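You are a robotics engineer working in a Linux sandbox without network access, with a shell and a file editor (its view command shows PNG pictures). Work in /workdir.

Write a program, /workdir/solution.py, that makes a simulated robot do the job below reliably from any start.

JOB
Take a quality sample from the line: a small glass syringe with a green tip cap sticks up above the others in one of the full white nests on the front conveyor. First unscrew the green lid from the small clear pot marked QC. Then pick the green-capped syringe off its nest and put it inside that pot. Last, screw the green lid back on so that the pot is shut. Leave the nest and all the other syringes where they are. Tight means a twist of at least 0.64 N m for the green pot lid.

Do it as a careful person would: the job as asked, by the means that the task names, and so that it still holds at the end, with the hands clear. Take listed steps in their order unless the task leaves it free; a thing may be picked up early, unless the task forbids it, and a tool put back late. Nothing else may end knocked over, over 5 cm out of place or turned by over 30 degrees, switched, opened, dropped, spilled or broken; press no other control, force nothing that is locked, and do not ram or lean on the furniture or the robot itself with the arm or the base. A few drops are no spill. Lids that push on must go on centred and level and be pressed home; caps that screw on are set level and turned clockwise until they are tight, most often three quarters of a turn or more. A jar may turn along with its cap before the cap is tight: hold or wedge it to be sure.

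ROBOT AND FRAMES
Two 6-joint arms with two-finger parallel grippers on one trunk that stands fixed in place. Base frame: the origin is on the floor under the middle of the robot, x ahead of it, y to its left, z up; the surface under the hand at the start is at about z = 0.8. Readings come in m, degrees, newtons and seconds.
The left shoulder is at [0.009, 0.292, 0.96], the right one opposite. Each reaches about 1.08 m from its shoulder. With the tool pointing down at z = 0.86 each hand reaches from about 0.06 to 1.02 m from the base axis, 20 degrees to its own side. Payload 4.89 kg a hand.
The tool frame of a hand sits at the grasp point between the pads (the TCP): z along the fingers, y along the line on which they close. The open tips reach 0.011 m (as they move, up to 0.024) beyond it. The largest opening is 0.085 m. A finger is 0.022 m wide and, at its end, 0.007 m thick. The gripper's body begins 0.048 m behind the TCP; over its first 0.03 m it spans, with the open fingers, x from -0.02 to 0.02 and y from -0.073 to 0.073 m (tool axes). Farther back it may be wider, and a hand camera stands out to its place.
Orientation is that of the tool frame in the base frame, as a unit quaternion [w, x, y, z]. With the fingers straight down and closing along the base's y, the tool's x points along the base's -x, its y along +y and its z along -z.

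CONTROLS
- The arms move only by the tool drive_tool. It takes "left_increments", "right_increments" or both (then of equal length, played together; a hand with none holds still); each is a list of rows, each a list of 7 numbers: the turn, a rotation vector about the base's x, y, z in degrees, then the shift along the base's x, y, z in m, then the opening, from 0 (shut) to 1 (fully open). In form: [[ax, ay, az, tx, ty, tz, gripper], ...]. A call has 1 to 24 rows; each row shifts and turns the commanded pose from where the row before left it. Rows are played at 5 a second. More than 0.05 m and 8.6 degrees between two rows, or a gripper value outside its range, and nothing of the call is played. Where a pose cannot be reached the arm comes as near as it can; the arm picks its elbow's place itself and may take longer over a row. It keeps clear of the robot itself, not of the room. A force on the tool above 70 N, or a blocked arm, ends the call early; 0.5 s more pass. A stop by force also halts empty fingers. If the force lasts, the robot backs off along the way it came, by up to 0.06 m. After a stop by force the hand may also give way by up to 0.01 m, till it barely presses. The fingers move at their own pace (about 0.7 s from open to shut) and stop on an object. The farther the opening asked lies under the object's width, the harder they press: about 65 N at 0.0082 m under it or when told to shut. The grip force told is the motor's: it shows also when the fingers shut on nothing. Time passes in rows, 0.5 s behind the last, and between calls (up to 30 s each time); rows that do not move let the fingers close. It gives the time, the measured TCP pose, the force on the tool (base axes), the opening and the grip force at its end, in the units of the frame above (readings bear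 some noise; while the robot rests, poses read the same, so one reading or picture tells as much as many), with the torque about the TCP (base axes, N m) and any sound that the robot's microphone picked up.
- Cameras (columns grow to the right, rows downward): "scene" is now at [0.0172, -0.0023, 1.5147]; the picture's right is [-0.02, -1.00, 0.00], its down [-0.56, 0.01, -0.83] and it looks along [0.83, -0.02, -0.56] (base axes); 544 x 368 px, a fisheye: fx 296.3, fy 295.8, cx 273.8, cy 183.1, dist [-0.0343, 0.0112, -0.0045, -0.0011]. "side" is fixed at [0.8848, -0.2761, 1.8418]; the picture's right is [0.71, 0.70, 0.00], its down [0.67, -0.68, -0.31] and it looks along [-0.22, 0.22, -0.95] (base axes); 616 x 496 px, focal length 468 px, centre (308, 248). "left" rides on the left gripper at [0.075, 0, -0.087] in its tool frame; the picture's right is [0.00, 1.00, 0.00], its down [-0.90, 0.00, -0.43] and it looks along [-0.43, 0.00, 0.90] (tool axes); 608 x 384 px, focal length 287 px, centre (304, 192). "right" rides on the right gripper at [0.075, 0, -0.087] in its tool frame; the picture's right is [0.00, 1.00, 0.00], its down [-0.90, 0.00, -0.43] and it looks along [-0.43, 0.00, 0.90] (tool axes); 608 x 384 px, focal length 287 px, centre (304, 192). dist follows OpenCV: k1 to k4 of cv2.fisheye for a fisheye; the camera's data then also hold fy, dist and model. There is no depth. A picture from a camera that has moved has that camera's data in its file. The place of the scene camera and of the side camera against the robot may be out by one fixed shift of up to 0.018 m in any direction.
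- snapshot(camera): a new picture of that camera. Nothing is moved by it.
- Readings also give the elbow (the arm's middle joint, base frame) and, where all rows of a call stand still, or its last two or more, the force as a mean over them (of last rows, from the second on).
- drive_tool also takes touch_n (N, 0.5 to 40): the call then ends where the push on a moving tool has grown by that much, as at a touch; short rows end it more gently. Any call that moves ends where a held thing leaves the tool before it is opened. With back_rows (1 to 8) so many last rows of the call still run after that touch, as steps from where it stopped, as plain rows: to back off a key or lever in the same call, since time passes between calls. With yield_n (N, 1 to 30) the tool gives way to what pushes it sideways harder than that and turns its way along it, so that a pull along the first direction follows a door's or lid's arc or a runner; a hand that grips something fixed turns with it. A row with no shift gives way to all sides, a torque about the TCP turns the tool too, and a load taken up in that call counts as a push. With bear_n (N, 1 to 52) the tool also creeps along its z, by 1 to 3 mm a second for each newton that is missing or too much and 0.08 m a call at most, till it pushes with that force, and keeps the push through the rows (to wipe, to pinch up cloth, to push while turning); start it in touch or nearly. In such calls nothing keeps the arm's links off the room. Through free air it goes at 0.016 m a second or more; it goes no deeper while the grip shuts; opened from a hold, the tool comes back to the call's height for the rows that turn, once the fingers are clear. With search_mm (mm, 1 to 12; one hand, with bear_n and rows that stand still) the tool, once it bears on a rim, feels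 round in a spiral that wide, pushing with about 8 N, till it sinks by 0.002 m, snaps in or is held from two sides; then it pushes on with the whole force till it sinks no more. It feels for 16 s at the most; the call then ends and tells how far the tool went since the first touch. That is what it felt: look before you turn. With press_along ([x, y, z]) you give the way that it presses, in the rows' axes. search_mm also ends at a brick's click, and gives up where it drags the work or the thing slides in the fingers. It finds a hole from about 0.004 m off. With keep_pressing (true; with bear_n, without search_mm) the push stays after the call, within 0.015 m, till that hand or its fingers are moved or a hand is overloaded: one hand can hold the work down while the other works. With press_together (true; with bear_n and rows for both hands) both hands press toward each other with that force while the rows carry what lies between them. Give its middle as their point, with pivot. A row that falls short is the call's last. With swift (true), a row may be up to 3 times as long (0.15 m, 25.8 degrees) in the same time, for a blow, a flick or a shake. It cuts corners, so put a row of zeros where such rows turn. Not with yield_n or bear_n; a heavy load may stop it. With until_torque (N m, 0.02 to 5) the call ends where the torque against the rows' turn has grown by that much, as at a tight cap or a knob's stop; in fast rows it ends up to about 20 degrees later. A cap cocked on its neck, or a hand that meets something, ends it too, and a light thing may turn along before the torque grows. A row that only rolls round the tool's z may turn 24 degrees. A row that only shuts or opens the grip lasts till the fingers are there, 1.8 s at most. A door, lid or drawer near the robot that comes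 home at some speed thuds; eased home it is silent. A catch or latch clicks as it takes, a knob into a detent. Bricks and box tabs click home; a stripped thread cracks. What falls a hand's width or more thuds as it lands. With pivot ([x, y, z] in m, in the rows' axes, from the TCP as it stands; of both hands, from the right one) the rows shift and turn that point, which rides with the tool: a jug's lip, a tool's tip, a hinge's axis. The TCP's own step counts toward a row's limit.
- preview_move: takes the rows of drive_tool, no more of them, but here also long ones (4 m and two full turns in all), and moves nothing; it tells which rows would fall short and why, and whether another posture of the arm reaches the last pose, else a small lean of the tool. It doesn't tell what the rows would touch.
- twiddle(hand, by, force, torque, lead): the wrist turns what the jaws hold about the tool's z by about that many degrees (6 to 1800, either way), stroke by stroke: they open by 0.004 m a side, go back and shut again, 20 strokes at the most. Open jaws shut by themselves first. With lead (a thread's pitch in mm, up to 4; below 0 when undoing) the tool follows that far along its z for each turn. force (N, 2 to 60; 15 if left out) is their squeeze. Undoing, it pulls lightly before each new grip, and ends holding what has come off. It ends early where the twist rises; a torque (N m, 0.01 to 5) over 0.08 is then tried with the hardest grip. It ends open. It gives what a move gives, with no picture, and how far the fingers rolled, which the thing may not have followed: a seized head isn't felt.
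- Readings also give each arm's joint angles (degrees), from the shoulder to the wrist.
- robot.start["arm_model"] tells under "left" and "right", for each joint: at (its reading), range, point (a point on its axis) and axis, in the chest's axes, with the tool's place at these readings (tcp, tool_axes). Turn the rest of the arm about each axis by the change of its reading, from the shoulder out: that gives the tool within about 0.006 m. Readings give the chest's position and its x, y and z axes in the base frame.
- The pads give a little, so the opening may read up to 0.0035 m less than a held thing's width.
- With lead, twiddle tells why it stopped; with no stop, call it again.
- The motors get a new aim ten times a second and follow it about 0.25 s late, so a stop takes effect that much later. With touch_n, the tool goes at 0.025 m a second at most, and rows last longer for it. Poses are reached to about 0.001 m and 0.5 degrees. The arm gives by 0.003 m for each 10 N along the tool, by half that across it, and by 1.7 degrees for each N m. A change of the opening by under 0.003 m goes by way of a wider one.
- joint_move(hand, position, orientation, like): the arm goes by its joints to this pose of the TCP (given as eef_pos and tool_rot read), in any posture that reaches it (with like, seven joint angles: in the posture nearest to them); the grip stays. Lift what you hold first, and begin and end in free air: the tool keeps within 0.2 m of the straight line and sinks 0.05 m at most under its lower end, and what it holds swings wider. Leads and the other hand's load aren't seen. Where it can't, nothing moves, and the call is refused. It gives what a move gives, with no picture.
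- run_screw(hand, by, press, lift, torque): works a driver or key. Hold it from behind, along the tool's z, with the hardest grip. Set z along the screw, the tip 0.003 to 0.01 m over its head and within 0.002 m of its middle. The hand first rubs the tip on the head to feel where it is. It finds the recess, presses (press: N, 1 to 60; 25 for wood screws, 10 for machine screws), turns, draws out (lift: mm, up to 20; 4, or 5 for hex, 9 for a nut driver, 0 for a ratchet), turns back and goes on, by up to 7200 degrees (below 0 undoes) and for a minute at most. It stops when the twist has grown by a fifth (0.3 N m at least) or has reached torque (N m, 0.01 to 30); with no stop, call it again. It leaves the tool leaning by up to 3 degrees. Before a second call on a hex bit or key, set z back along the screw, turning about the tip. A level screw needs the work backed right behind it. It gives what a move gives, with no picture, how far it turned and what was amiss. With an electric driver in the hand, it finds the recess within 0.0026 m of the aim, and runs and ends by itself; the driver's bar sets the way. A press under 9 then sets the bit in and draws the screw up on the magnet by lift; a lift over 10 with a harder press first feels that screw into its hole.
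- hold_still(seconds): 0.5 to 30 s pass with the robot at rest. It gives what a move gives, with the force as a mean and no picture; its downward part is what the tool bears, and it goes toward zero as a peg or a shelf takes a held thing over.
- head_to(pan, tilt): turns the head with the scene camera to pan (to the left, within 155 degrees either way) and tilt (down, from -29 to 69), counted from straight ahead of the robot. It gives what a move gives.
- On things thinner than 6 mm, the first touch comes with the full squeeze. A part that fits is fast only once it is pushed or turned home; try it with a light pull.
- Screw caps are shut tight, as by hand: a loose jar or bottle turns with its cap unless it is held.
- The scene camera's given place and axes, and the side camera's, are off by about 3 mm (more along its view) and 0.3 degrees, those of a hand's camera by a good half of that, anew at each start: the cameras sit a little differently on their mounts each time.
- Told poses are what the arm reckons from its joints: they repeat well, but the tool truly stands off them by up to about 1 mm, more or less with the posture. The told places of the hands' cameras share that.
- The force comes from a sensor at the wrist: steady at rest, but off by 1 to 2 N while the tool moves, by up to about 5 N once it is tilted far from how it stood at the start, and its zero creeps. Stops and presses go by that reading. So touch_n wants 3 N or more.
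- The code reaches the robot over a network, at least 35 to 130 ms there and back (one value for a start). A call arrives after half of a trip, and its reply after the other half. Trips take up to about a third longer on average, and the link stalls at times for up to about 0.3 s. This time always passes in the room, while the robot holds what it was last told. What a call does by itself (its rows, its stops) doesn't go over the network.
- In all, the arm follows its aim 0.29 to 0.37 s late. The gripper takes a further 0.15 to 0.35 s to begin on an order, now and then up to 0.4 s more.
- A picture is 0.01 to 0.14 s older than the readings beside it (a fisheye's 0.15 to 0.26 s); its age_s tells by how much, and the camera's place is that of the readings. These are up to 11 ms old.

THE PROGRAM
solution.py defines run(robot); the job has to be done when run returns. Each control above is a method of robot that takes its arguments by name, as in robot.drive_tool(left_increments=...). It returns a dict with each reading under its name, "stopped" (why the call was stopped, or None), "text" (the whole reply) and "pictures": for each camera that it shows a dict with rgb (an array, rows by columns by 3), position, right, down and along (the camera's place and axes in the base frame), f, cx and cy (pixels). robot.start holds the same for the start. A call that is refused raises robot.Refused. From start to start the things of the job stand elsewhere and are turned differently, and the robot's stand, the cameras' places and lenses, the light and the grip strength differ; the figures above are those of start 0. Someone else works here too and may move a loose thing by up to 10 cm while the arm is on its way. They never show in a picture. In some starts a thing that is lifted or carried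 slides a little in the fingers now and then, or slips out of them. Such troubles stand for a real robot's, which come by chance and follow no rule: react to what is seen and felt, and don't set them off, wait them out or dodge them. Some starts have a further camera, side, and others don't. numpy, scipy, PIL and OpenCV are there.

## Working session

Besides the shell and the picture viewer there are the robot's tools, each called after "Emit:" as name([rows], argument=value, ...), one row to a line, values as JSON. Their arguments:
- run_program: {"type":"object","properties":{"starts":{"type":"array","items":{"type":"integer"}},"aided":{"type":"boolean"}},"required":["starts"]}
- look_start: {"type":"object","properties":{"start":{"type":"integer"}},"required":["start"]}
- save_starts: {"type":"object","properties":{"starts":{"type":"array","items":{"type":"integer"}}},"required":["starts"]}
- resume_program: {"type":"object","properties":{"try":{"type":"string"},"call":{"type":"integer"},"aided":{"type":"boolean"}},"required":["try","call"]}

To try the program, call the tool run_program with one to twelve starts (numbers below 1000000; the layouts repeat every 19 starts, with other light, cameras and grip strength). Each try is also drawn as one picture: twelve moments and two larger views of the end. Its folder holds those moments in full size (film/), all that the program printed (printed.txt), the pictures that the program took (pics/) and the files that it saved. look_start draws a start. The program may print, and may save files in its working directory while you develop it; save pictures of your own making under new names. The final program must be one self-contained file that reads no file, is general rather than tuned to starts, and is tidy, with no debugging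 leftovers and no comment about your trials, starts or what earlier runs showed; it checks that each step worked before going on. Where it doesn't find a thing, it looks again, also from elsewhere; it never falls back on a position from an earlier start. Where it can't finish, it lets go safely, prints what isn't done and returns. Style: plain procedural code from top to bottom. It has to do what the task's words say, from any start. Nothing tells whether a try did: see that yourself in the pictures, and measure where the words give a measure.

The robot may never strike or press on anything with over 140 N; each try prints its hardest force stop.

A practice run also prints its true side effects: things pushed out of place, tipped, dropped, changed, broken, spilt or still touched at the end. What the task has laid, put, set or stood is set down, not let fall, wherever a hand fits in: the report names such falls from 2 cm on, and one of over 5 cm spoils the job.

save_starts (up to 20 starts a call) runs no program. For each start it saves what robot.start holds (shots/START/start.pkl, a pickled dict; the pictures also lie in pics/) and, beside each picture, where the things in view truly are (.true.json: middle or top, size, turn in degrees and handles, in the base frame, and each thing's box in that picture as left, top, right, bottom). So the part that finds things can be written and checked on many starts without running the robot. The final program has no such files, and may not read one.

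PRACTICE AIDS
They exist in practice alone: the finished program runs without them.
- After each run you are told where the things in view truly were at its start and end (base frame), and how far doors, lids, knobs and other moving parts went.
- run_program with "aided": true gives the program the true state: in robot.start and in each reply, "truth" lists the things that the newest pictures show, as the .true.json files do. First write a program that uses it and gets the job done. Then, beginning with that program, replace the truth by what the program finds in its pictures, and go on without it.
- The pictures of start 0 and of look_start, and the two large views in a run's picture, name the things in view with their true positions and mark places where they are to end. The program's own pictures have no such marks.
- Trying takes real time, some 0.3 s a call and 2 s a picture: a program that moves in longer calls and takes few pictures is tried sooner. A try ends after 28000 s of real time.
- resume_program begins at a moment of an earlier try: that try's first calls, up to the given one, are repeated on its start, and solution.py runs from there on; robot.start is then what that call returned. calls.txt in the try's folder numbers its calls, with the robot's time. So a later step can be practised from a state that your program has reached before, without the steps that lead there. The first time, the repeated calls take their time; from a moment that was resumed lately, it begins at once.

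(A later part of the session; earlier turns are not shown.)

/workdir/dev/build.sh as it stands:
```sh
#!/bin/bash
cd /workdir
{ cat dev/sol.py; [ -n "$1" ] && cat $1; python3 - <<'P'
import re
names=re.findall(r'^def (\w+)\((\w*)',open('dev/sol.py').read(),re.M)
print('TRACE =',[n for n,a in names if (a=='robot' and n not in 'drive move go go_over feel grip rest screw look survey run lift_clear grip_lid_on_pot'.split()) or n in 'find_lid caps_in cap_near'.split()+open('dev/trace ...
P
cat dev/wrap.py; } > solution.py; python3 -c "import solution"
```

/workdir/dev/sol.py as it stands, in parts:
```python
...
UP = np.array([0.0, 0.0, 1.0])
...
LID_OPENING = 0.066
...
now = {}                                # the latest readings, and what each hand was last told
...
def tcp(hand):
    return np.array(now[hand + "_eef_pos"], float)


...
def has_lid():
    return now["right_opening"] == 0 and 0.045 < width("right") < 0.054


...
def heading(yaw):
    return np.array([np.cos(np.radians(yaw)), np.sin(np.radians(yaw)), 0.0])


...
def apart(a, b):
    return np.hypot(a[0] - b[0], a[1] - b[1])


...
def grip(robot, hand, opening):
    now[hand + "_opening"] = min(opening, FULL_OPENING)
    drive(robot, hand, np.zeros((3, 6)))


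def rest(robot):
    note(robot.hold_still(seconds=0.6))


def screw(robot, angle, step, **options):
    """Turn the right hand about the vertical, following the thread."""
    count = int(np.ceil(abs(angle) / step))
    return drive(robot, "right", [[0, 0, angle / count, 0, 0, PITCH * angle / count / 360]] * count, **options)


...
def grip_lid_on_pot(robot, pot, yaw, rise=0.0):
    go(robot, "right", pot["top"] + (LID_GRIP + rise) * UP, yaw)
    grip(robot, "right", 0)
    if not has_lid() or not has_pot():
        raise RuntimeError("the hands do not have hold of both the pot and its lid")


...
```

Emit:
run_program(starts=[1001,2346,5003,7778,10007,23456,50021,77777,100003,345678,654321,999983])

```text
start 1001: the program ran to its end; ended at 238 s after 141 calls; force stops 0; side effects: none; picture: runs/018_start1001/film.png
truly, at the start (base frame, m): quality sample pot middle [0.64, 0.015, 0.841], turned -90.0 degrees; green capped syringe middle [0.976, -0.085, 0.948], turned -90.0 degrees; front right syringe nest middle [1.026, -0.085, 0.906], turned -90.0 degrees; green pot lid middle [0.64, 0.015, 0.879], turned -90.0 degrees; row lifter switch middle [0.512, -0.545, 0.888], turned to 45.0 degrees (shut -45.0, open 45.0); red emergency stop button middle [0.607, -0.545, 0.907], slid to 0.0 (shut 0.0, open 0.007); blue sample rack middle [0.775, 0.37, 0.817], turned -90.0 degrees; red pot lid middle [0.765, -0.115, 0.879], turned -90.0 degrees
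truly, at the end (base frame, m): quality sample pot middle [0.639, 0.014, 0.841], turned -92.0 degrees; green capped syringe middle [0.638, 0.013, 0.835], turned 29.0 degrees; front right syringe nest middle [1.026, -0.085, 0.906], turned -90.0 degrees; green pot lid middle [0.639, 0.014, 0.879], turned -82.0 degrees; steel tray middle [0.772, 0.085, 0.809], turned -88.0 degrees; red pot lid middle [0.765, -0.115, 0.879], turned -90.0 degrees; reject pot middle [0.765, -0.115, 0.841], turned -90.0 degrees; syringe middle [0.933, -0.008, 0.884], turned -90.0 degrees; syringe middle [0.933, -0.042, 0.884], turned -90.0 degrees; syringe middle [0.933, 0.164, 0.884], turned -90.0 degrees; syringe middle [0.943, -0.025, 0.884], turned -90.0 degrees; syringe middle [0.933, -0.077, 0.884], turned -90.0 degrees; syringe middle [0.943, 0.147, 0.884], turned -90.0 degrees; syringe middle [0.943, -0.059, 0.884], turned -90.0 degrees; syringe middle [0.953, -0.008, 0.884], turned -90.0 degrees; syringe middle [0.933, 0.199, 0.884], turned -90.0 degrees
truly, parts that move: row lifter switch turns from -45 (shut) to 45 (open) degrees: 45 at the start, 45 to 45 on the way, 45 at the end; red emergency stop button slides from 0 (shut) to 7 (open) mm: 0 at the start, 0 to 0 on the way, 0 at the end; nest stops switch turns from -45 (shut) to 45 (open) degrees: -45 at the start, -45 to -45 on the way, -45 at the end; blue reset button slides from 0 (shut) to 4 (open) mm: -0 at the start, -0 to -0 on the way, -0 at the end
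The syringe is in the QC pot and the lid is screwed on with 1.02 N m.
EVENTS []

start 2346: the program ran to its end; ended at 253 s after 140 calls; force stops 0; side effects: none; picture: runs/018_start2346/film.png
truly, at the start (base frame, m): quality sample pot middle [0.59, 0.034, 0.841], turned -90.0 degrees; green capped syringe middle [0.926, -0.035, 0.948], turned -90.0 degrees; front right syringe nest middle [0.976, -0.035, 0.906], turned -90.0 degrees; red pot lid middle [0.715, -0.096, 0.879], turned -90.0 degrees; green pot lid middle [0.59, 0.034, 0.879], turned -90.0 degrees; reject pot middle [0.715, -0.096, 0.841], turned -90.0 degrees; red emergency stop button middle [0.557, -0.495, 0.907], slid to 0.0 (shut 0.0, open 0.007); row lifter switch middle [0.462, -0.495, 0.888], turned to 45.0 degrees (shut -45.0, open 45.0); syringe middle [0.883, -0.095, 0.884], turned -90.0 degrees; syringe middle [0.893, -0.113, 0.884], turned -90.0 degrees; syringe middle [0.883, -0.061, 0.884], turned -90.0 degrees; syringe middle [0.893, -0.078, 0.884], turned -90.0 degrees; syringe middle [0.903, -0.095, 0.884], turned -90.0 degrees; syringe middle [0.883, -0.027, 0.884], turned -90.0 degrees; syringe middle [0.893, -0.044, 0.884], turned -90.0 degrees; syringe middle [0.913, -0.113, 0.884], turned -90.0 degrees
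truly, at the end (base frame, m): quality sample pot middle [0.589, 0.032, 0.841], turned -93.0 degrees; green capped syringe middle [0.596, 0.025, 0.836], turned 32.0 degrees; front right syringe nest middle [0.976, -0.035, 0.906], turned -90.0 degrees; green pot lid middle [0.589, 0.032, 0.879], turned 7.0 degrees; steel tray middle [0.722, 0.104, 0.809], turned -88.0 degrees; red pot lid middle [0.715, -0.096, 0.879], turned -90.0 degrees; reject pot middle [0.715, -0.096, 0.841], turned -90.0 degrees; syringe middle [0.883, 0.042, 0.884], turned -90.0 degrees; syringe middle [0.883, 0.008, 0.884], turned -90.0 degrees; syringe middle [0.883, -0.027, 0.884], turned -90.0 degrees; syringe middle [0.893, 0.025, 0.884], turned -90.0 degrees; syringe middle [0.883, 0.214, 0.884], turned -90.0 degrees; syringe middle [0.893, -0.009, 0.884], turned -90.0 degrees; syringe middle [0.883, -0.061, 0.884], turned -90.0 degrees; syringe middle [0.893, 0.197, 0.884], turned -90.0 degrees; syringe middle [0.893, -0.044, 0.884], turned -90.0 degrees
truly, parts that move: red emergency stop button slides from 0 (shut) to 7 (open) mm: 0 at the start, 0 to 0 on the way, 0 at the end; row lifter switch turns from -45 (shut) to 45 (open) degrees: 45 at the start, 45 to 45 on the way, 45 at the end; blue reset button slides from 0 (shut) to 4 (open) mm: -0 at the start, -0 to -0 on the way, -0 at the end; nest stops switch turns from -45 (shut) to 45 (open) degrees: -45 at the start, -45 to -45 on the way, -45 at the end; white lamp test button slides from 0 (shut) to 4 (open) mm: -0 at the start, -0 to -0 on the way, -0 at the end; front belt switch turns from -50 (shut) to 50 (open) degrees: 0 at the start, 0 to 0 on the way, 0 at the end
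The syringe is in the QC pot and the lid is screwed on with 1.04 N m.
EVENTS []

start 5003: the program ran to its end; ended at 268 s after 145 calls; force stops 0; side effects: none; picture: runs/018_start5003/film.png
truly, at the start (base frame, m): quality sample pot middle [0.498, 0.05, 0.841], turned -90.0 degrees; green capped syringe middle [0.976, -0.085, 0.948], turned -90.0 degrees; front right syringe nest middle [1.026, -0.085, 0.906], turned -90.0 degrees; red pot lid middle [0.623, -0.08, 0.879], turned -90.0 degrees; blue sample rack middle [0.775, 0.37, 0.817], turned -90.0 degrees; reject pot middle [0.623, -0.08, 0.841], turned -90.0 degrees; green pot lid middle [0.498, 0.05, 0.879], turned -90.0 degrees; steel tray middle [0.63, 0.12, 0.809], turned -88.0 degrees; syringe middle [0.933, 0.302, 0.884], turned -90.0 degrees; syringe middle [0.933, 0.267, 0.884], turned -90.0 degrees; syringe middle [0.943, 0.285, 0.884], turned -90.0 degrees; syringe middle [0.933, 0.233, 0.884], turned -90.0 degrees; syringe middle [0.943, 0.25, 0.884], turned -90.0 degrees; syringe middle [0.953, 0.302, 0.884], turned -90.0 degrees; syringe middle [0.953, 0.267, 0.884], turned -90.0 degrees; syringe middle [0.933, 0.199, 0.884], turned -90.0 degrees
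truly, at the end (base frame, m): quality sample pot middle [0.498, 0.05, 0.841], turned -91.0 degrees; green capped syringe middle [0.499, 0.051, 0.834], turned 24.0 degrees; front right syringe nest middle [1.026, -0.085, 0.906], turned -90.0 degrees; green pot lid middle [0.498, 0.05, 0.879], turned 37.0 degrees; steel tray middle [0.63, 0.12, 0.809], turned -88.0 degrees; red pot lid middle [0.623, -0.08, 0.879], turned -90.0 degrees; reject pot middle [0.623, -0.08, 0.841], turned -90.0 degrees; blue sample rack middle [0.775, 0.37, 0.817], turned -90.0 degrees
truly, parts that move: red emergency stop button slides from 0 (shut) to 7 (open) mm: 0 at the start, 0 to 0 on the way, 0 at the end; row lifter switch turns from -45 (shut) to 45 (open) degrees: 45 at the start, 45 to 45 on the way, 45 at the end; nest stops switch turns from -45 (shut) to 45 (open) degrees: -45 at the start, -45 to -45 on the way, -45 at the end; blue reset button slides from 0 (shut) to 4 (open) mm: -0 at the start, -0 to -0 on the way, -0 at the end; right cupboard door turns from 0 (shut) to 100 (open) degrees: 0 at the start, 0 to 0 on the way, 0 at the end
The syringe is in the QC pot and the lid is screwed on with 1.04 N m.
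EVENTS []

start 7778: the program ran to its end; ended at 256 s after 151 calls; force stops 0; side effects: none; picture: runs/018_start7778/film.png
truly, at the start (base frame, m): quality sample pot middle [0.54, 0.035, 0.841], turned -90.0 degrees; green capped syringe middle [0.876, -0.035, 0.948], turned -90.0 degrees; front right syringe nest middle [0.926, -0.035, 0.906], turned -90.0 degrees; red pot lid middle [0.665, -0.095, 0.879], turned -90.0 degrees; syringe middle [0.833, 0.352, 0.884], turned -90.0 degrees; syringe middle [0.833, 0.317, 0.884], turned -90.0 degrees; syringe middle [0.833, 0.283, 0.884], turned -90.0 degrees; syringe middle [0.843, 0.335, 0.884], turned -90.0 degrees; syringe middle [0.843, 0.3, 0.884], turned -90.0 degrees; blue sample rack middle [0.675, 0.42, 0.817], turned -90.0 degrees; syringe middle [0.833, 0.249, 0.884], turned -90.0 degrees; syringe middle [0.853, 0.352, 0.884], turned -90.0 degrees; syringe middle [0.853, 0.317, 0.884], turned -90.0 degrees; syringe middle [0.843, 0.266, 0.884], turned -90.0 degrees; grey capped syringe middle [0.885, 0.229, 0.948], turned -90.0 degrees; syringe middle [0.853, 0.283, 0.884], turned -90.0 degrees
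truly, at the end (base frame, m): quality sample pot middle [0.54, 0.032, 0.841], turned -97.0 degrees; green capped syringe middle [0.539, 0.032, 0.835], turned 47.0 degrees; front right syringe nest middle [0.926, -0.035, 0.906], turned -90.0 degrees; green pot lid middle [0.54, 0.032, 0.879], turned 4.0 degrees; steel tray middle [0.672, 0.105, 0.809], turned -88.0 degrees; red pot lid middle [0.665, -0.095, 0.879], turned -90.0 degrees; reject pot middle [0.665, -0.095, 0.841], turned -90.0 degrees; syringe middle [0.833, 0.042, 0.884], turned -90.0 degrees; syringe middle [0.833, 0.008, 0.884], turned -90.0 degrees; syringe middle [0.833, -0.027, 0.884], turned -90.0 degrees; syringe middle [0.843, 0.025, 0.884], turned -90.0 degrees; syringe middle [0.833, 0.214, 0.884], turned -90.0 degrees; syringe middle [0.843, -0.009, 0.884], turned -90.0 degrees; syringe middle [0.833, -0.061, 0.884], turned -90.0 degrees; syringe middle [0.843, 0.197, 0.884], turned -90.0 degrees; syringe middle [0.843, -0.044, 0.884], turned -90.0 degrees
truly, parts that move: red emergency stop button slides from 0 (shut) to 7 (open) mm: 0 at the start, 0 to 0 on the way, 0 at the end; row lifter switch turns from -45 (shut) to 45 (open) degrees: 45 at the start, 45 to 45 on the way, 45 at the end; blue reset button slides from 0 (shut) to 4 (open) mm: -0 at the start, -0 to -0 on the way, -0 at the end; nest stops switch turns from -45 (shut) to 45 (open) degrees: -45 at the start, -45 to -45 on the way, -45 at the end
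The syringe is in the QC pot and the lid is screwed on with 0.97 N m.
EVENTS []

start 10007: the program ran to its end; ended at 258 s after 136 calls; force stops 0; side effects: none; picture: runs/018_start10007/film.png
truly, at the start (base frame, m): quality sample pot middle [0.64, 0.015, 0.841], turned -90.0 degrees; green capped syringe middle [0.976, -0.085, 0.948], turned -90.0 degrees; front right syringe nest middle [1.026, -0.085, 0.906], turned -90.0 degrees; red pot lid middle [0.765, -0.115, 0.879], turned -90.0 degrees; green pot lid middle [0.64, 0.015, 0.879], turned -90.0 degrees; blue sample rack middle [0.775, 0.37, 0.817], turned -90.0 degrees; red emergency stop button middle [0.607, -0.545, 0.907], slid to 0.0 (shut 0.0, open 0.007); reject pot middle [0.765, -0.115, 0.841], turned -90.0 degrees; row lifter switch middle [0.512, -0.545, 0.888], turned to 45.0 degrees (shut -45.0, open 45.0); steel tray middle [0.772, 0.085, 0.809], turned -88.0 degrees; syringe middle [0.933, 0.267, 0.884], turned -90.0 degrees; syringe middle [0.933, 0.302, 0.884], turned -90.0 degrees; syringe middle [0.933, 0.233, 0.884], turned -90.0 degrees; syringe middle [0.933, 0.199, 0.884], turned -90.0 degrees; syringe middle [0.943, 0.285, 0.884], turned -90.0 degrees; syringe middle [0.943, 0.25, 0.884], turned -90.0 degrees
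truly, at the end (base frame, m): quality sample pot middle [0.641, 0.013, 0.841], turned -94.0 degrees; green capped syringe middle [0.642, 0.013, 0.83], turned 31.0 degrees; front right syringe nest middle [1.026, -0.085, 0.906], turned -90.0 degrees; green pot lid middle [0.641, 0.013, 0.879], turned 6.0 degrees; steel tray middle [0.772, 0.085, 0.809], turned -88.0 degrees; red pot lid middle [0.765, -0.115, 0.879], turned -90.0 degrees; reject pot middle [0.765, -0.115, 0.841], turned -90.0 degrees; syringe middle [0.933, -0.008, 0.884], turned -90.0 degrees; syringe middle [0.933, -0.042, 0.884], turned -90.0 degrees; syringe middle [0.933, 0.164, 0.884], turned -90.0 degrees; syringe middle [0.943, -0.025, 0.884], turned -90.0 degrees; syringe middle [0.943, 0.147, 0.884], turned -90.0 degrees; syringe middle [0.933, -0.077, 0.884], turned -90.0 degrees; blue sample rack middle [0.775, 0.37, 0.817], turned -90.0 degrees; syringe middle [0.933, 0.199, 0.884], turned -90.0 degrees; syringe middle [0.943, -0.059, 0.884], turned -90.0 degrees
truly, parts that move: red emergency stop button slides from 0 (shut) to 7 (open) mm: 0 at the start, 0 to 0 on the way, 0 at the end; row lifter switch turns from -45 (shut) to 45 (open) degrees: 45 at the start, 45 to 45 on the way, 45 at the end; nest stops switch turns from -45 (shut) to 45 (open) degrees: -45 at the start, -45 to -45 on the way, -45 at the end; blue reset button slides from 0 (shut) to 4 (open) mm: -0 at the start, -0 to -0 on the way, -0 at the end
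The syringe is in the QC pot and the lid is screwed on with 1.06 N m.
EVENTS []

start 23456: the program ran to its end; ended at 261 s after 136 calls; force stops 0; side effects: none; picture: runs/018_start23456/film.png
truly, at the start (base frame, m): quality sample pot middle [0.485, 0.0, 0.841], turned -90.0 degrees; green capped syringe middle [0.976, -0.135, 0.948], turned -90.0 degrees; front right syringe nest middle [1.026, -0.135, 0.906], turned -90.0 degrees; green pot lid middle [0.485, 0.0, 0.879], turned -90.0 degrees; red pot lid middle [0.61, -0.13, 0.879], turned -90.0 degrees; steel tray middle [0.617, 0.07, 0.809], turned -88.0 degrees; reject pot middle [0.61, -0.13, 0.841], turned -90.0 degrees; red emergency stop button middle [0.607, -0.595, 0.907], slid to 0.0 (shut 0.0, open 0.007); row lifter switch middle [0.512, -0.595, 0.888], turned to 45.0 degrees (shut -45.0, open 45.0)
truly, at the end (base frame, m): quality sample pot middle [0.485, -0.001, 0.841], turned -91.0 degrees; green capped syringe middle [0.486, -0.002, 0.83], turned 5.0 degrees; front right syringe nest middle [1.026, -0.135, 0.906], turned -90.0 degrees; green pot lid middle [0.485, -0.001, 0.879], turned 51.0 degrees; steel tray middle [0.617, 0.07, 0.809], turned -88.0 degrees; red pot lid middle [0.61, -0.13, 0.879], turned -90.0 degrees; reject pot middle [0.61, -0.13, 0.841], turned -90.0 degrees; blue sample rack middle [0.775, 0.32, 0.817], turned -90.0 degrees
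truly, parts that move: red emergency stop button slides from 0 (shut) to 7 (open) mm: 0 at the start, 0 to 0 on the way, 0 at the end; row lifter switch turns from -45 (shut) to 45 (open) degrees: 45 at the start, 45 to 45 on the way, 45 at the end; nest stops switch turns from -45 (shut) to 45 (open) degrees: -45 at the start, -45 to -45 on the way, -45 at the end; blue reset button slides from 0 (shut) to 4 (open) mm: -0 at the start, -0 to -0 on the way, -0 at the end; right cupboard door turns from 0 (shut) to 100 (open) degrees: 0 at the start, 0 to 0 on the way, 0 at the end
The syringe is in the QC pot and the lid is screwed on with 1.06 N m.
EVENTS []

start 50021: the program ran to its end; ended at 258 s after 149 calls; force stops 0; side effects: none; picture: runs/018_start50021/film.png
truly, at the start (base frame, m): quality sample pot middle [0.64, 0.015, 0.841], turned -90.0 degrees; green capped syringe middle [0.976, -0.085, 0.948], turned -90.0 degrees; front right syringe nest middle [1.026, -0.085, 0.906], turned -90.0 degrees; green pot lid middle [0.64, 0.015, 0.879], turned -90.0 degrees; row lifter switch middle [0.512, -0.545, 0.888], turned to 45.0 degrees (shut -45.0, open 45.0); red emergency stop button middle [0.607, -0.545, 0.907], slid to 0.0 (shut 0.0, open 0.007); red pot lid middle [0.765, -0.115, 0.879], turned -90.0 degrees; reject pot middle [0.765, -0.115, 0.841], turned -90.0 degrees
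truly, at the end (base frame, m): quality sample pot middle [0.64, 0.015, 0.841], turned -92.0 degrees; green capped syringe middle [0.642, 0.015, 0.83], turned 33.0 degrees; front right syringe nest middle [1.026, -0.085, 0.906], turned -90.0 degrees; green pot lid middle [0.64, 0.015, 0.879], turned 6.0 degrees; steel tray middle [0.772, 0.085, 0.809], turned -88.0 degrees; red pot lid middle [0.765, -0.115, 0.879], turned -90.0 degrees; reject pot middle [0.765, -0.115, 0.841], turned -90.0 degrees; syringe middle [0.933, -0.008, 0.884], turned -90.0 degrees; syringe middle [0.933, 0.164, 0.884], turned -90.0 degrees; syringe middle [0.933, -0.042, 0.884], turned -90.0 degrees; syringe middle [0.943, 0.147, 0.884], turned -90.0 degrees; syringe middle [0.943, -0.025, 0.884], turned -90.0 degrees; syringe middle [0.933, -0.077, 0.884], turned -90.0 degrees; syringe middle [0.933, 0.199, 0.884], turned -90.0 degrees; blue sample rack middle [0.775, 0.37, 0.817], turned -90.0 degrees; syringe middle [0.943, -0.059, 0.884], turned -90.0 degrees
truly, parts that move: row lifter switch turns from -45 (shut) to 45 (open) degrees: 45 at the start, 45 to 45 on the way, 45 at the end; red emergency stop button slides from 0 (shut) to 7 (open) mm: 0 at the start, 0 to 0 on the way, 0 at the end; nest stops switch turns from -45 (shut) to 45 (open) degrees: -45 at the start, -45 to -45 on the way, -45 at the end; blue reset button slides from 0 (shut) to 4 (open) mm: -0 at the start, -0 to -0 on the way, -0 at the end
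The syringe is in the QC pot and the lid is screwed on with 1.03 N m.
EVENTS []

start 77777: the program ran to its end; ended at 249 s after 142 calls; force stops 0; side effects: none; picture: runs/018_start77777/film.png
truly, at the start (base frame, m): quality sample pot middle [0.485, 0.0, 0.841], turned -90.0 degrees; green capped syringe middle [0.976, -0.135, 0.948], turned -90.0 degrees; front right syringe nest middle [1.026, -0.135, 0.906], turned -90.0 degrees; green pot lid middle [0.485, 0.0, 0.879], turned -90.0 degrees; red pot lid middle [0.61, -0.13, 0.879], turned -90.0 degrees; steel tray middle [0.617, 0.07, 0.809], turned -88.0 degrees; reject pot middle [0.61, -0.13, 0.841], turned -90.0 degrees; blue sample rack middle [0.775, 0.32, 0.817], turned -90.0 degrees; row lifter switch middle [0.512, -0.595, 0.888], turned to 45.0 degrees (shut -45.0, open 45.0); red emergency stop button middle [0.607, -0.595, 0.907], slid to 0.0 (shut 0.0, open 0.007)
truly, at the end (base frame, m): quality sample pot middle [0.485, -0.001, 0.841], turned -91.0 degrees; green capped syringe middle [0.486, -0.002, 0.831], turned 10.0 degrees; front right syringe nest middle [1.026, -0.135, 0.906], turned -90.0 degrees; green pot lid middle [0.485, -0.001, 0.879], turned 53.0 degrees; steel tray middle [0.617, 0.07, 0.809], turned -88.0 degrees; red pot lid middle [0.61, -0.13, 0.879], turned -90.0 degrees; reject pot middle [0.61, -0.13, 0.841], turned -90.0 degrees; blue sample rack middle [0.775, 0.32, 0.817], turned -90.0 degrees
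truly, parts that move: row lifter switch turns from -45 (shut) to 45 (open) degrees: 45 at the start, 45 to 45 on the way, 45 at the end; red emergency stop button slides from 0 (shut) to 7 (open) mm: 0 at the start, 0 to 0 on the way, 0 at the end; nest stops switch turns from -45 (shut) to 45 (open) degrees: -45 at the start, -45 to -45 on the way, -45 at the end; blue reset button slides from 0 (shut) to 4 (open) mm: -0 at the start, -0 to -0 on the way, -0 at the end; right cupboard door turns from 0 (shut) to 100 (open) degrees: 0 at the start, 0 to 0 on the way, 0 at the end
The syringe is in the QC pot and the lid is screwed on with 1.02 N m.
EVENTS ['108:the right tool went since the first touch: [-0.0014, 0.0003, -0.0083]', '108:stopped in row 5 (right hand): it sank and bears again, or is held from two sides; the commanded pose is now the measured one']

start 100003: the program ran to its end; ended at 254 s after 138 calls; force stops 0; side effects: none; picture: runs/018_start100003/film.png
truly, at the start (base frame, m): quality sample pot middle [0.498, 0.05, 0.841], turned -90.0 degrees; green capped syringe middle [0.976, -0.085, 0.948], turned -90.0 degrees; front right syringe nest middle [1.026, -0.085, 0.906], turned -90.0 degrees; red pot lid middle [0.623, -0.08, 0.879], turned -90.0 degrees; reject pot middle [0.623, -0.08, 0.841], turned -90.0 degrees; red emergency stop button middle [0.607, -0.545, 0.907], slid to 0.0 (shut 0.0, open 0.007); green pot lid middle [0.498, 0.05, 0.879], turned -90.0 degrees; row lifter switch middle [0.512, -0.545, 0.888], turned to 45.0 degrees (shut -45.0, open 45.0); steel tray middle [0.63, 0.12, 0.809], turned -88.0 degrees; syringe middle [0.933, -0.145, 0.884], turned -90.0 degrees; syringe middle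 [0.943, -0.163, 0.884], turned -90.0 degrees; syringe middle [0.933, -0.111, 0.884], turned -90.0 degrees; syringe middle [0.943, -0.128, 0.884], turned -90.0 degrees; syringe middle [0.953, -0.145, 0.884], turned -90.0 degrees; syringe middle [0.963, -0.163, 0.884], turned -90.0 degrees; syringe middle [0.933, -0.077, 0.884], turned -90.0 degrees
truly, at the end (base frame, m): quality sample pot middle [0.498, 0.05, 0.841], turned -92.0 degrees; green capped syringe middle [0.497, 0.049, 0.834], turned 24.0 degrees; front right syringe nest middle [1.026, -0.085, 0.906], turned -90.0 degrees; green pot lid middle [0.498, 0.05, 0.879], turned 38.0 degrees; steel tray middle [0.63, 0.12, 0.809], turned -88.0 degrees; red pot lid middle [0.623, -0.08, 0.879], turned -90.0 degrees; reject pot middle [0.623, -0.08, 0.841], turned -90.0 degrees; blue sample rack middle [0.775, 0.37, 0.817], turned -90.0 degrees
truly, parts that move: red emergency stop button slides from 0 (shut) to 7 (open) mm: 0 at the start, 0 to 0 on the way, 0 at the end; row lifter switch turns from -45 (shut) to 45 (open) degrees: 45 at the start, 45 to 45 on the way, 45 at the end; nest stops switch turns from -45 (shut) to 45 (open) degrees: -45 at the start, -45 to -45 on the way, -45 at the end; blue reset button slides from 0 (shut) to 4 (open) mm: -0 at the start, -0 to -0 on the way, -0 at the end; right cupboard door turns from 0 (shut) to 100 (open) degrees: 0 at the start, 0 to 0 on the way, 0 at the end
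The syringe is in the QC pot and the lid is screwed on with 1.03 N m.
EVENTS []

start 345678: the program ran to its end; ended at 245 s after 138 calls; force stops 0; side effects: none; picture: runs/018_start345678/film.png
truly, at the start (base frame, m): quality sample pot middle [0.54, 0.084, 0.841], turned -90.0 degrees; green capped syringe middle [0.876, -0.085, 0.948], turned -90.0 degrees; front right syringe nest middle [0.926, -0.085, 0.906], turned -90.0 degrees; green pot lid middle [0.54, 0.084, 0.879], turned -90.0 degrees; red pot lid middle [0.665, -0.046, 0.879], turned -90.0 degrees; steel tray middle [0.672, 0.154, 0.809], turned -88.0 degrees; blue sample rack middle [0.675, 0.37, 0.817], turned -90.0 degrees; syringe middle [0.833, 0.233, 0.884], turned -90.0 degrees; syringe middle [0.833, 0.199, 0.884], turned -90.0 degrees; syringe middle [0.833, 0.267, 0.884], turned -90.0 degrees; syringe middle [0.833, 0.164, 0.884], turned -90.0 degrees; syringe middle [0.843, 0.216, 0.884], turned -90.0 degrees; syringe middle [0.833, 0.302, 0.884], turned -90.0 degrees; syringe middle [0.843, 0.25, 0.884], turned -90.0 degrees; grey capped syringe middle [0.885, 0.179, 0.948], turned -90.0 degrees; syringe middle [0.843, 0.181, 0.884], turned -90.0 degrees
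truly, at the end (base frame, m): quality sample pot middle [0.54, 0.083, 0.841], turned -92.0 degrees; green capped syringe middle [0.541, 0.083, 0.831], turned 35.0 degrees; front right syringe nest middle [0.926, -0.085, 0.906], turned -90.0 degrees; green pot lid middle [0.54, 0.083, 0.879], turned 9.0 degrees; steel tray middle [0.672, 0.154, 0.809], turned -88.0 degrees; red pot lid middle [0.665, -0.046, 0.879], turned -90.0 degrees; reject pot middle [0.665, -0.046, 0.841], turned -90.0 degrees; blue sample rack middle [0.675, 0.37, 0.817], turned -90.0 degrees; syringe middle [0.833, 0.164, 0.884], turned -90.0 degrees; syringe middle [0.833, 0.199, 0.884], turned -90.0 degrees; syringe middle [0.843, 0.147, 0.884], turned -90.0 degrees; syringe middle [0.833, 0.233, 0.884], turned -90.0 degrees; syringe middle [0.843, 0.181, 0.884], turned -90.0 degrees; syringe middle [0.843, 0.216, 0.884], turned -90.0 degrees; syringe middle [0.833, -0.008, 0.884], turned -90.0 degrees; syringe middle [0.833, 0.267, 0.884], turned -90.0 degrees
truly, parts that move: red emergency stop button slides from 0 (shut) to 7 (open) mm: 0 at the start, 0 to 0 on the way, 0 at the end; row lifter switch turns from -45 (shut) to 45 (open) degrees: 45 at the start, 45 to 45 on the way, 45 at the end
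The syringe is in the QC pot and the lid is screwed on with 1.01 N m.
EVENTS []

start 654321: the program ran to its end; ended at 268 s after 152 calls; force stops 0; side effects: none; picture: runs/018_start654321/film.png
truly, at the start (base frame, m): quality sample pot middle [0.459, 0.05, 0.841], turned -90.0 degrees; green capped syringe middle [0.926, -0.085, 0.948], turned -90.0 degrees; front right syringe nest middle [0.976, -0.085, 0.906], turned -90.0 degrees; red pot lid middle [0.584, -0.08, 0.879], turned -90.0 degrees; reject pot middle [0.584, -0.08, 0.841], turned -90.0 degrees; red emergency stop button middle [0.557, -0.545, 0.907], slid to 0.0 (shut 0.0, open 0.007); row lifter switch middle [0.462, -0.545, 0.888], turned to 45.0 degrees (shut -45.0, open 45.0); blue sample rack middle [0.725, 0.37, 0.817], turned -90.0 degrees; green pot lid middle [0.459, 0.05, 0.879], turned -90.0 degrees; syringe middle [0.883, -0.145, 0.884], turned -90.0 degrees; steel tray middle [0.591, 0.12, 0.809], turned -88.0 degrees; syringe middle [0.893, -0.163, 0.884], turned -90.0 degrees; syringe middle [0.883, -0.111, 0.884], turned -90.0 degrees; syringe middle [0.893, -0.128, 0.884], turned -90.0 degrees; syringe middle [0.903, -0.145, 0.884], turned -90.0 degrees; syringe middle [0.883, 0.302, 0.884], turned -90.0 degrees
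truly, at the end (base frame, m): quality sample pot middle [0.458, 0.049, 0.841], turned -92.0 degrees; green capped syringe middle [0.459, 0.049, 0.83], turned 25.0 degrees; front right syringe nest middle [0.976, -0.085, 0.906], turned -90.0 degrees; green pot lid middle [0.458, 0.049, 0.879], turned 7.0 degrees; steel tray middle [0.591, 0.12, 0.809], turned -88.0 degrees; red pot lid middle [0.584, -0.08, 0.879], turned -90.0 degrees; reject pot middle [0.584, -0.08, 0.841], turned -90.0 degrees; blue sample rack middle [0.725, 0.37, 0.817], turned -90.0 degrees
truly, parts that move: red emergency stop button slides from 0 (shut) to 7 (open) mm: 0 at the start, 0 to 0 on the way, 0 at the end; row lifter switch turns from -45 (shut) to 45 (open) degrees: 45 at the start, 45 to 45 on the way, 45 at the end; blue reset button slides from 0 (shut) to 4 (open) mm: -0 at the start, -0 to -0 on the way, -0 at the end; nest stops switch turns from -45 (shut) to 45 (open) degrees: -45 at the start, -45 to -45 on the way, -45 at the end; right cupboard door turns from 0 (shut) to 100 (open) degrees: 0 at the start, 0 to 0 on the way, 0 at the end
The syringe is in the QC pot and the lid is screwed on with 1.04 N m.
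EVENTS []

start 999983: the program ran to its end; ended at 272 s after 149 calls; force stops 0; side effects: none; picture: runs/018_start999983/film.png
truly, at the start (base frame, m): quality sample pot middle [0.64, 0.015, 0.841], turned -90.0 degrees; green capped syringe middle [0.976, -0.085, 0.948], turned -90.0 degrees; front right syringe nest middle [1.026, -0.085, 0.906], turned -90.0 degrees; green pot lid middle [0.64, 0.015, 0.879], turned -90.0 degrees; red pot lid middle [0.765, -0.115, 0.879], turned -90.0 degrees; red emergency stop button middle [0.607, -0.545, 0.907], slid to 0.0 (shut 0.0, open 0.007); row lifter switch middle [0.512, -0.545, 0.888], turned to 45.0 degrees (shut -45.0, open 45.0); reject pot middle [0.765, -0.115, 0.841], turned -90.0 degrees
truly, at the end (base frame, m): quality sample pot middle [0.642, 0.015, 0.841], turned -93.0 degrees; green capped syringe middle [0.642, 0.015, 0.834], turned 14.0 degrees; front right syringe nest middle [1.026, -0.085, 0.906], turned -90.0 degrees; green pot lid middle [0.642, 0.015, 0.879], turned 8.0 degrees; steel tray middle [0.772, 0.085, 0.809], turned -88.0 degrees; red pot lid middle [0.765, -0.115, 0.879], turned -90.0 degrees; reject pot middle [0.765, -0.115, 0.841], turned -90.0 degrees; syringe middle [0.933, -0.008, 0.884], turned -90.0 degrees; syringe middle [0.933, -0.042, 0.884], turned -90.0 degrees; syringe middle [0.933, 0.164, 0.884], turned -90.0 degrees; syringe middle [0.943, -0.025, 0.884], turned -90.0 degrees; syringe middle [0.943, 0.147, 0.884], turned -90.0 degrees; syringe middle [0.933, -0.077, 0.884], turned -90.0 degrees; blue sample rack middle [0.775, 0.37, 0.817], turned -90.0 degrees; syringe middle [0.933, 0.199, 0.884], turned -90.0 degrees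; syringe middle [0.943, -0.059, 0.884], turned -90.0 degrees
truly, parts that move: red emergency stop button slides from 0 (shut) to 7 (open) mm: 0 at the start, 0 to 0 on the way, 0 at the end; row lifter switch turns from -45 (shut) to 45 (open) degrees: 45 at the start, 45 to 45 on the way, 45 at the end; nest stops switch turns from -45 (shut) to 45 (open) degrees: -45 at the start, -45 to -45 on the way, -45 at the end; blue reset button slides from 0 (shut) to 4 (open) mm: -0 at the start, -0 to -0 on the way, -0 at the end
The syringe is in the QC pot and the lid is screwed on with 0.99 N m.
EVENTS []
```

```bash
cd /workdir && sed -n '/>>> screw_tight/,$p' runs/018_start7778/log.txt | cut -c1-130 | tail -36 | grep -v ' drive r.*w0.050.*$' ; cat > dev/e7.py <<'E'
import re,glob,sys,numpy as np
for d in sorted(sum([glob.glob('/workdir/runs/'+p+'_start*') for p in sys.argv[1:]],[])):
    t=open(d+'/log.txt').read()
    F={};sec=''
    for l in t.split('\n'):
        if l.startswith('>>>'): sec=l.split()[1]
        m=re.search(r' ([lr]) \[.*? F(\[.*?\])',l)
        if m: F[sec]=max(F.get(sec,0),round(np.linalg.norm(eval(m[2]))))
    g=re.findall(r'drive l .* g(\S+)',t)
    m=re.search(r'drive r (\[.*?\]).*\n\d+ snap right\n(?:.*TRUE.*\n)*   <<< lid_in_hand = (.*)',t)
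    sl=(np.array(eval(m[2]))-eval(m[1])+[0,0,0.008]).round(4)*1000 if m and eval(m[2]) else None
    print(d[14:],'gl',max(map(float,g)),{k[:6]:v for k,v in F.items() if v>8},'slide',sl,'mouth',re.findall(r'green_in_mouth = (\S+)',t),'n_hold',len(re.findall('hold_ r',t[t.find('>>> screw_tight'):])))
E
python3 dev/e7.py 017 018 | cut -c1-200
```

```text
121 t207.6 drive r [0.5386, 0.0348, 0.8974] y82.8 l0.2 F[0.4, -0.6, 0.1] Tz0.02 w0.0659 g0.0 
122 t210.8 drive r [0.5386, 0.0348, 0.8968] y172.5 l0.2 F[0.2, -0.2, 0.1] Tz0.0 w0.0659 g0.0 
125 t219.6 drive r [0.5387, 0.0345, 0.8958] y82.3 l0.0 F[0.4, -0.3, 0.0] Tz0.01 w0.0659 g0.1 
126 t222.8 drive r [0.5389, 0.0346, 0.8959] y172.8 l-0.0 F[0.1, -0.2, 0.3] Tz0.01 w0.0659 g0.1 
130 t231.3 hold_ r [0.5387, 0.0343, 0.8954] y100.9 l-0.1 F[-0.2, -0.7, 0.3] Tz0.13 w0.0506 g71.9 
132 t233.5 hold_ r [0.5384, 0.0342, 0.8955] y99.0 l-0.1 F[0.4, -0.7, 0.1] Tz0.54 w0.0506 g71.3 
134 t235.7 hold_ r [0.5384, 0.0342, 0.8955] y96.9 l-0.1 F[0.5, -0.3, 0.0] Tz0.62 w0.0506 g71.9 
136 t237.9 hold_ r [0.5383, 0.0342, 0.8954] y94.5 l-0.1 F[0.2, -0.4, 0.2] Tz0.73 w0.0506 g71.3 
138 t240.2 hold_ r [0.5383, 0.0341, 0.8954] y92.3 l-0.1 F[-0.1, -0.9, 0.3] Tz0.85 w0.0506 g71.7 
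140 t242.3 hold_ r [0.5386, 0.0341, 0.8955] y89.7 l-0.2 F[-0.3, -1.0, 0.3] Tz0.87 w0.0506 g71.0 
142 t244.7 hold_ r [0.5394, 0.0338, 0.8956] y87.0 l-0.2 F[0.5, -3.7, 0.5] Tz0.8 w0.0506 g71.5 
144 t246.9 hold_ r [0.5394, 0.0333, 0.8957] y84.6 l-0.3 F[0.3, -3.1, 0.9] Tz0.97 w0.0506 g71.2 
145 t248.6 drive r [0.5392, 0.0343, 0.8959] y83.1 l0.2 F[0.4, -0.1, 0.4] Tz0.0 w0.0659 g0.0 
   <<< screw_tight = 0.97
146 t250.4 drive r [0.5386, 0.0341, 1.0998] y83.1 l0.2 F[0.7, -0.2, -0.2] Tz0.0 w0.0659 g0.1 
147 snap left
   <<< find_lid = [0.5381, 0.0326, 0.884]
   <<< shut_pot = 0.97
>>> let_go [{'top': [0.5386, 0.0344, 0.8862], 'shut': [0.5372, 0.0344, 0.8837], 'yaw': 127.5693, 'bench': 0.7997, 'spot': [0.5472,
148 t251.5 drive r [0.5388, 0.0341, 1.0996] y83.1 l0.1 F[0.6, -0.2, 0.2] Tz0.01 w0.0659 g0.1 
149 t253.3 drive l [0.5338, 0.0408, 0.8366] y126.8 l-70.2 F[-2.5, -1.0, -0.1] Tz0.16 w0.0851 g0.0 
150 t255.0 drive l [0.4858, 0.1046, 0.8659] y127.0 l-70.2 F[-2.2, -1.7, -0.4] Tz0.18 w0.0851 g0.1 
151 t256.2 drive l [0.4861, 0.1046, 0.9653] y127.1 l-69.7 F[-2.8, -0.7, 0.0] Tz0.16 w0.0851 g0.0 
   <<< let_go = None
017_start30 gl 61.6 {} slide [ 1.5 -0.1 -0.6] mouth ['0.0', '0.0', '0.0', '0.0', '0.0', '0.0', '0.061', '0.072', '0.0301', '0.0534', '0.0668', '0.0458'] n_hold 7
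017_start32 gl 81.3 {} slide [ 0.  0. -0.] mouth ['0.0', '0.0', '0.0', '0.0', '0.0', '0.0', '0.0679', '0.0643', '0.0494', '0.0656', '0.0612', '0.0306'] n_hold 7
017_start33 gl 81.2 {} slide [ 0.7 -0.2 -0.2] mouth ['0.0', '0.0', '0.0', '0.0', '0.0', '0.0', '0.0638', '0.0681', '0.0527', '0.0737', '0.0727', '0.0368'] n_hold 6
017_start41 gl 74.3 {} slide [ 1.8 -0.4 -0.2] mouth ['0.0', '0.0', '0.0', '0.0', '0.0', '0.0', '0.0577', '0.0568', '0.0507', '0.0439', '0.0651', '0.0314'] n_hold 7
017_start52 gl 64.8 {'seat_l': 9} slide [-0.2  0.   3.1] mouth ['0.0', '0.0', '0.0', '0.0', '0.0', '0.0', '0.0787', '0.0695', '0.0501', '0.0767', '0.0722', '0.0573'] n_hold 7
017_start54 gl 70.5 {} slide [-0.4  0.1  0.5] mouth ['0.0', '0.0', '0.0', '0.0', '0.0', '0.0', '0.0564', '0.0555', '0.0445', '0.0577', '0.0738', '0.0278'] n_hold 7
017_start56 gl 64.9 {} slide [ 2.2 -0.5 -0.5] mouth ['0.0', '0.0', '0.0', '0.0', '0.0', '0.0', '0.066', '0.0673', '0.0541', '0.0631', '0.0553', '0.0219'] n_hold 7
017_start58 gl 65.3 {} slide [ 0.5  0.  -0.3] mouth ['0.0', '0.0', '0.0', '0.0', '0.0', '0.0', '0.0527', '0.0691', '0.0521', '0.0686', '0.068', '0.0273'] n_hold 7
018_start100003 gl 77.1 {} slide [ 2.3 -0.4 -0.8] mouth ['0.0', '0.0686'] n_hold 7
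018_start10007 gl 70.5 {} slide [ 0.9 -0.1 -0.3] mouth ['0.0', '0.0658'] n_hold 8
018_start1001 gl 79.6 {} slide [ 1.1 -0.1 -1.5] mouth ['0.0', '0.0585'] n_hold 7
018_start23456 gl 66.6 {} slide [ 1.3 -0.3  0.9] mouth ['0.0', '0.0776'] n_hold 7
018_start2346 gl 75.6 {} slide [ 0.4 -0.1  0.3] mouth ['0.0', '0.0526'] n_hold 7
018_start345678 gl 59.3 {} slide [ 1.5 -0.1  0.3] mouth ['0.0', '0.0615'] n_hold 7
018_start50021 gl 59.7 {} slide [ 0.7 -0.1  1. ] mouth ['0.0', '0.072'] n_hold 7
018_start5003 gl 60.4 {} slide [ 0.   0.  -0.6] mouth ['0.0', '0.0637'] n_hold 7
018_start654321 gl 62.4 {} slide [ 1.6 -0.3  5.2] mouth ['0.0', '0.0636'] n_hold 7
018_start77777 gl 59.8 {} slide [ 1.4 -0.3 -1. ] mouth ['0.0', '0.0652'] n_hold 7
018_start7778 gl 70.8 {} slide [ 1.  -0.1  0.6] mouth ['0.0', '0.0657'] n_hold 8
018_start999983 gl 82.3 {} slide [-0.7  0.1  0.1] mouth ['0.0', '0.0643'] n_hold 7
```

View /workdir/runs/018_start7778/film.png

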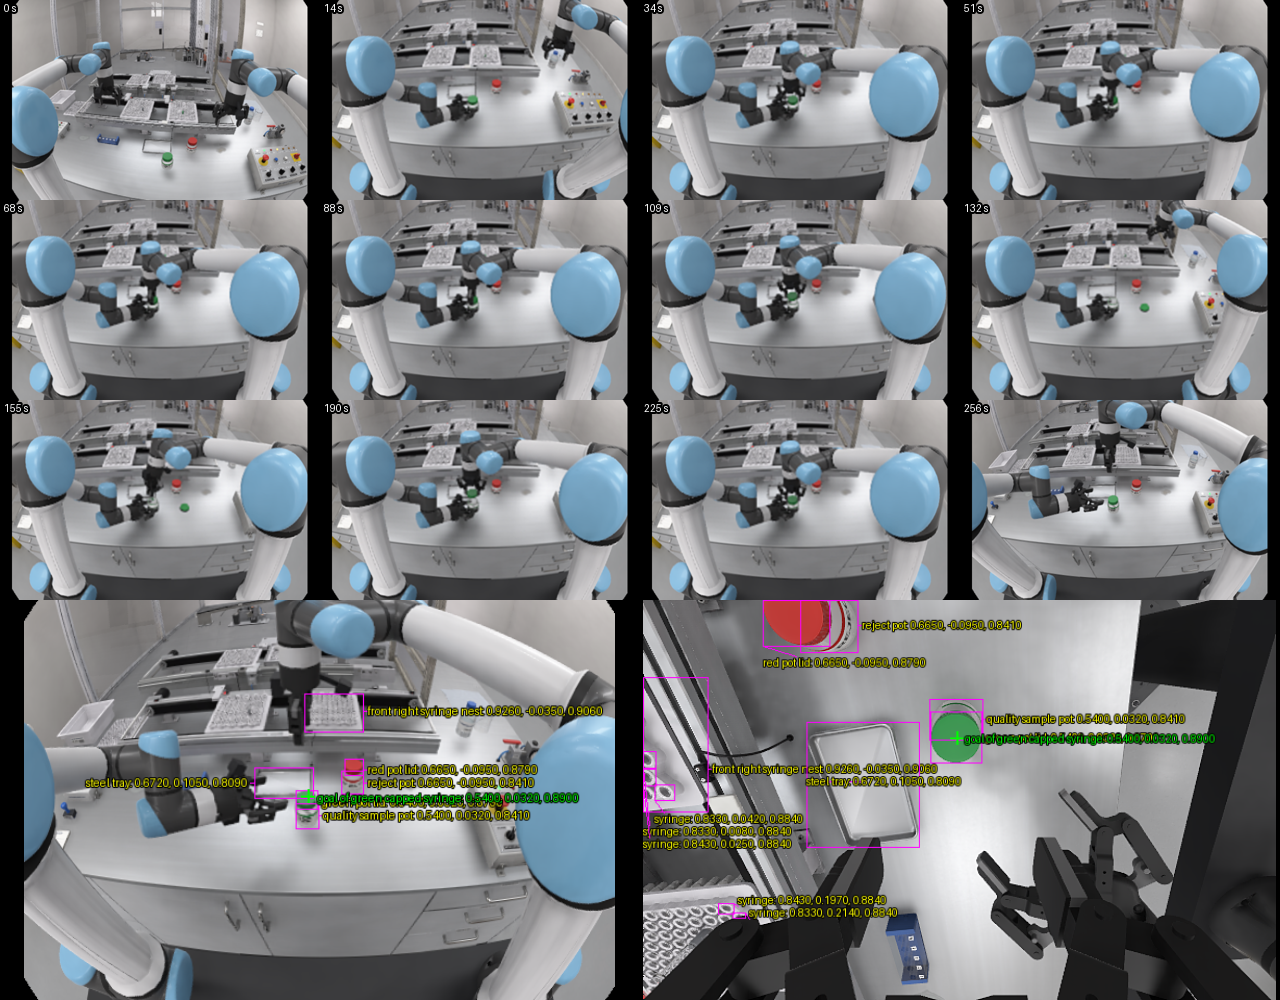

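```bash
cd /workdir && cat > dev/t4.py <<'E'

_F = {}
_sl = search_lid
def search_lid(robot, z):
    top = _sl(robot, z)
    if 'rng' not in _F:
        _F['rng'] = np.random.default_rng(int(abs(top[1]) * 1e6))
        d = 0.09 * heading(_F['rng'].uniform(0, 360)); print('pot guess off by', d.round(3))
        top = top + d
    return top
_go = go
def go(robot, hand, place, yaw=None, lean=None, step=0.035):
    if hand == 'right' and has_lid() and apart(place, tcp(hand)) > 0.1 and _F.get('n', 0) < 2:
        _F['n'] = _F.get('n', 0) + 1
        k = _F['rng'].uniform(0.0, 1.0)
        a = now['right_angles'][0]
        _go(robot, hand, tcp(hand) + k * (place - tcp(hand)), a + k * (yaw - a))
        grip(robot, hand, 0.07); grip(robot, hand, 0)
        t = [(x['centre'], x.get('tilt')) for x in robot.snapshot(camera='right').get('truth', []) if x['name'] == 'green pot lid']
        print('lid dropped at', round(k, 2), t)
    return _go(robot, hand, place, yaw, lean, step)
_sp = shut_pot
def shut_pot(robot, pot):
    tw = _sp(robot, pot)
    go(robot, "right", pot["top"] + 0.05 * UP, pot["yaw"] - 30)
    grip_lid_on_pot(robot, pot, pot["yaw"] - 30)
    f = now["right_ft_torque"][2]; o = []
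    for i in range(10):
        screw(robot, 1.5, 1.5); rest(robot); o.append(round(f - now["right_ft_torque"][2], 2))
    print('undo', o)
    grip(robot, "right", LID_OPENING)
    return tw
E
dev/build.sh dev/t4.py
```

```text
(no output)
```

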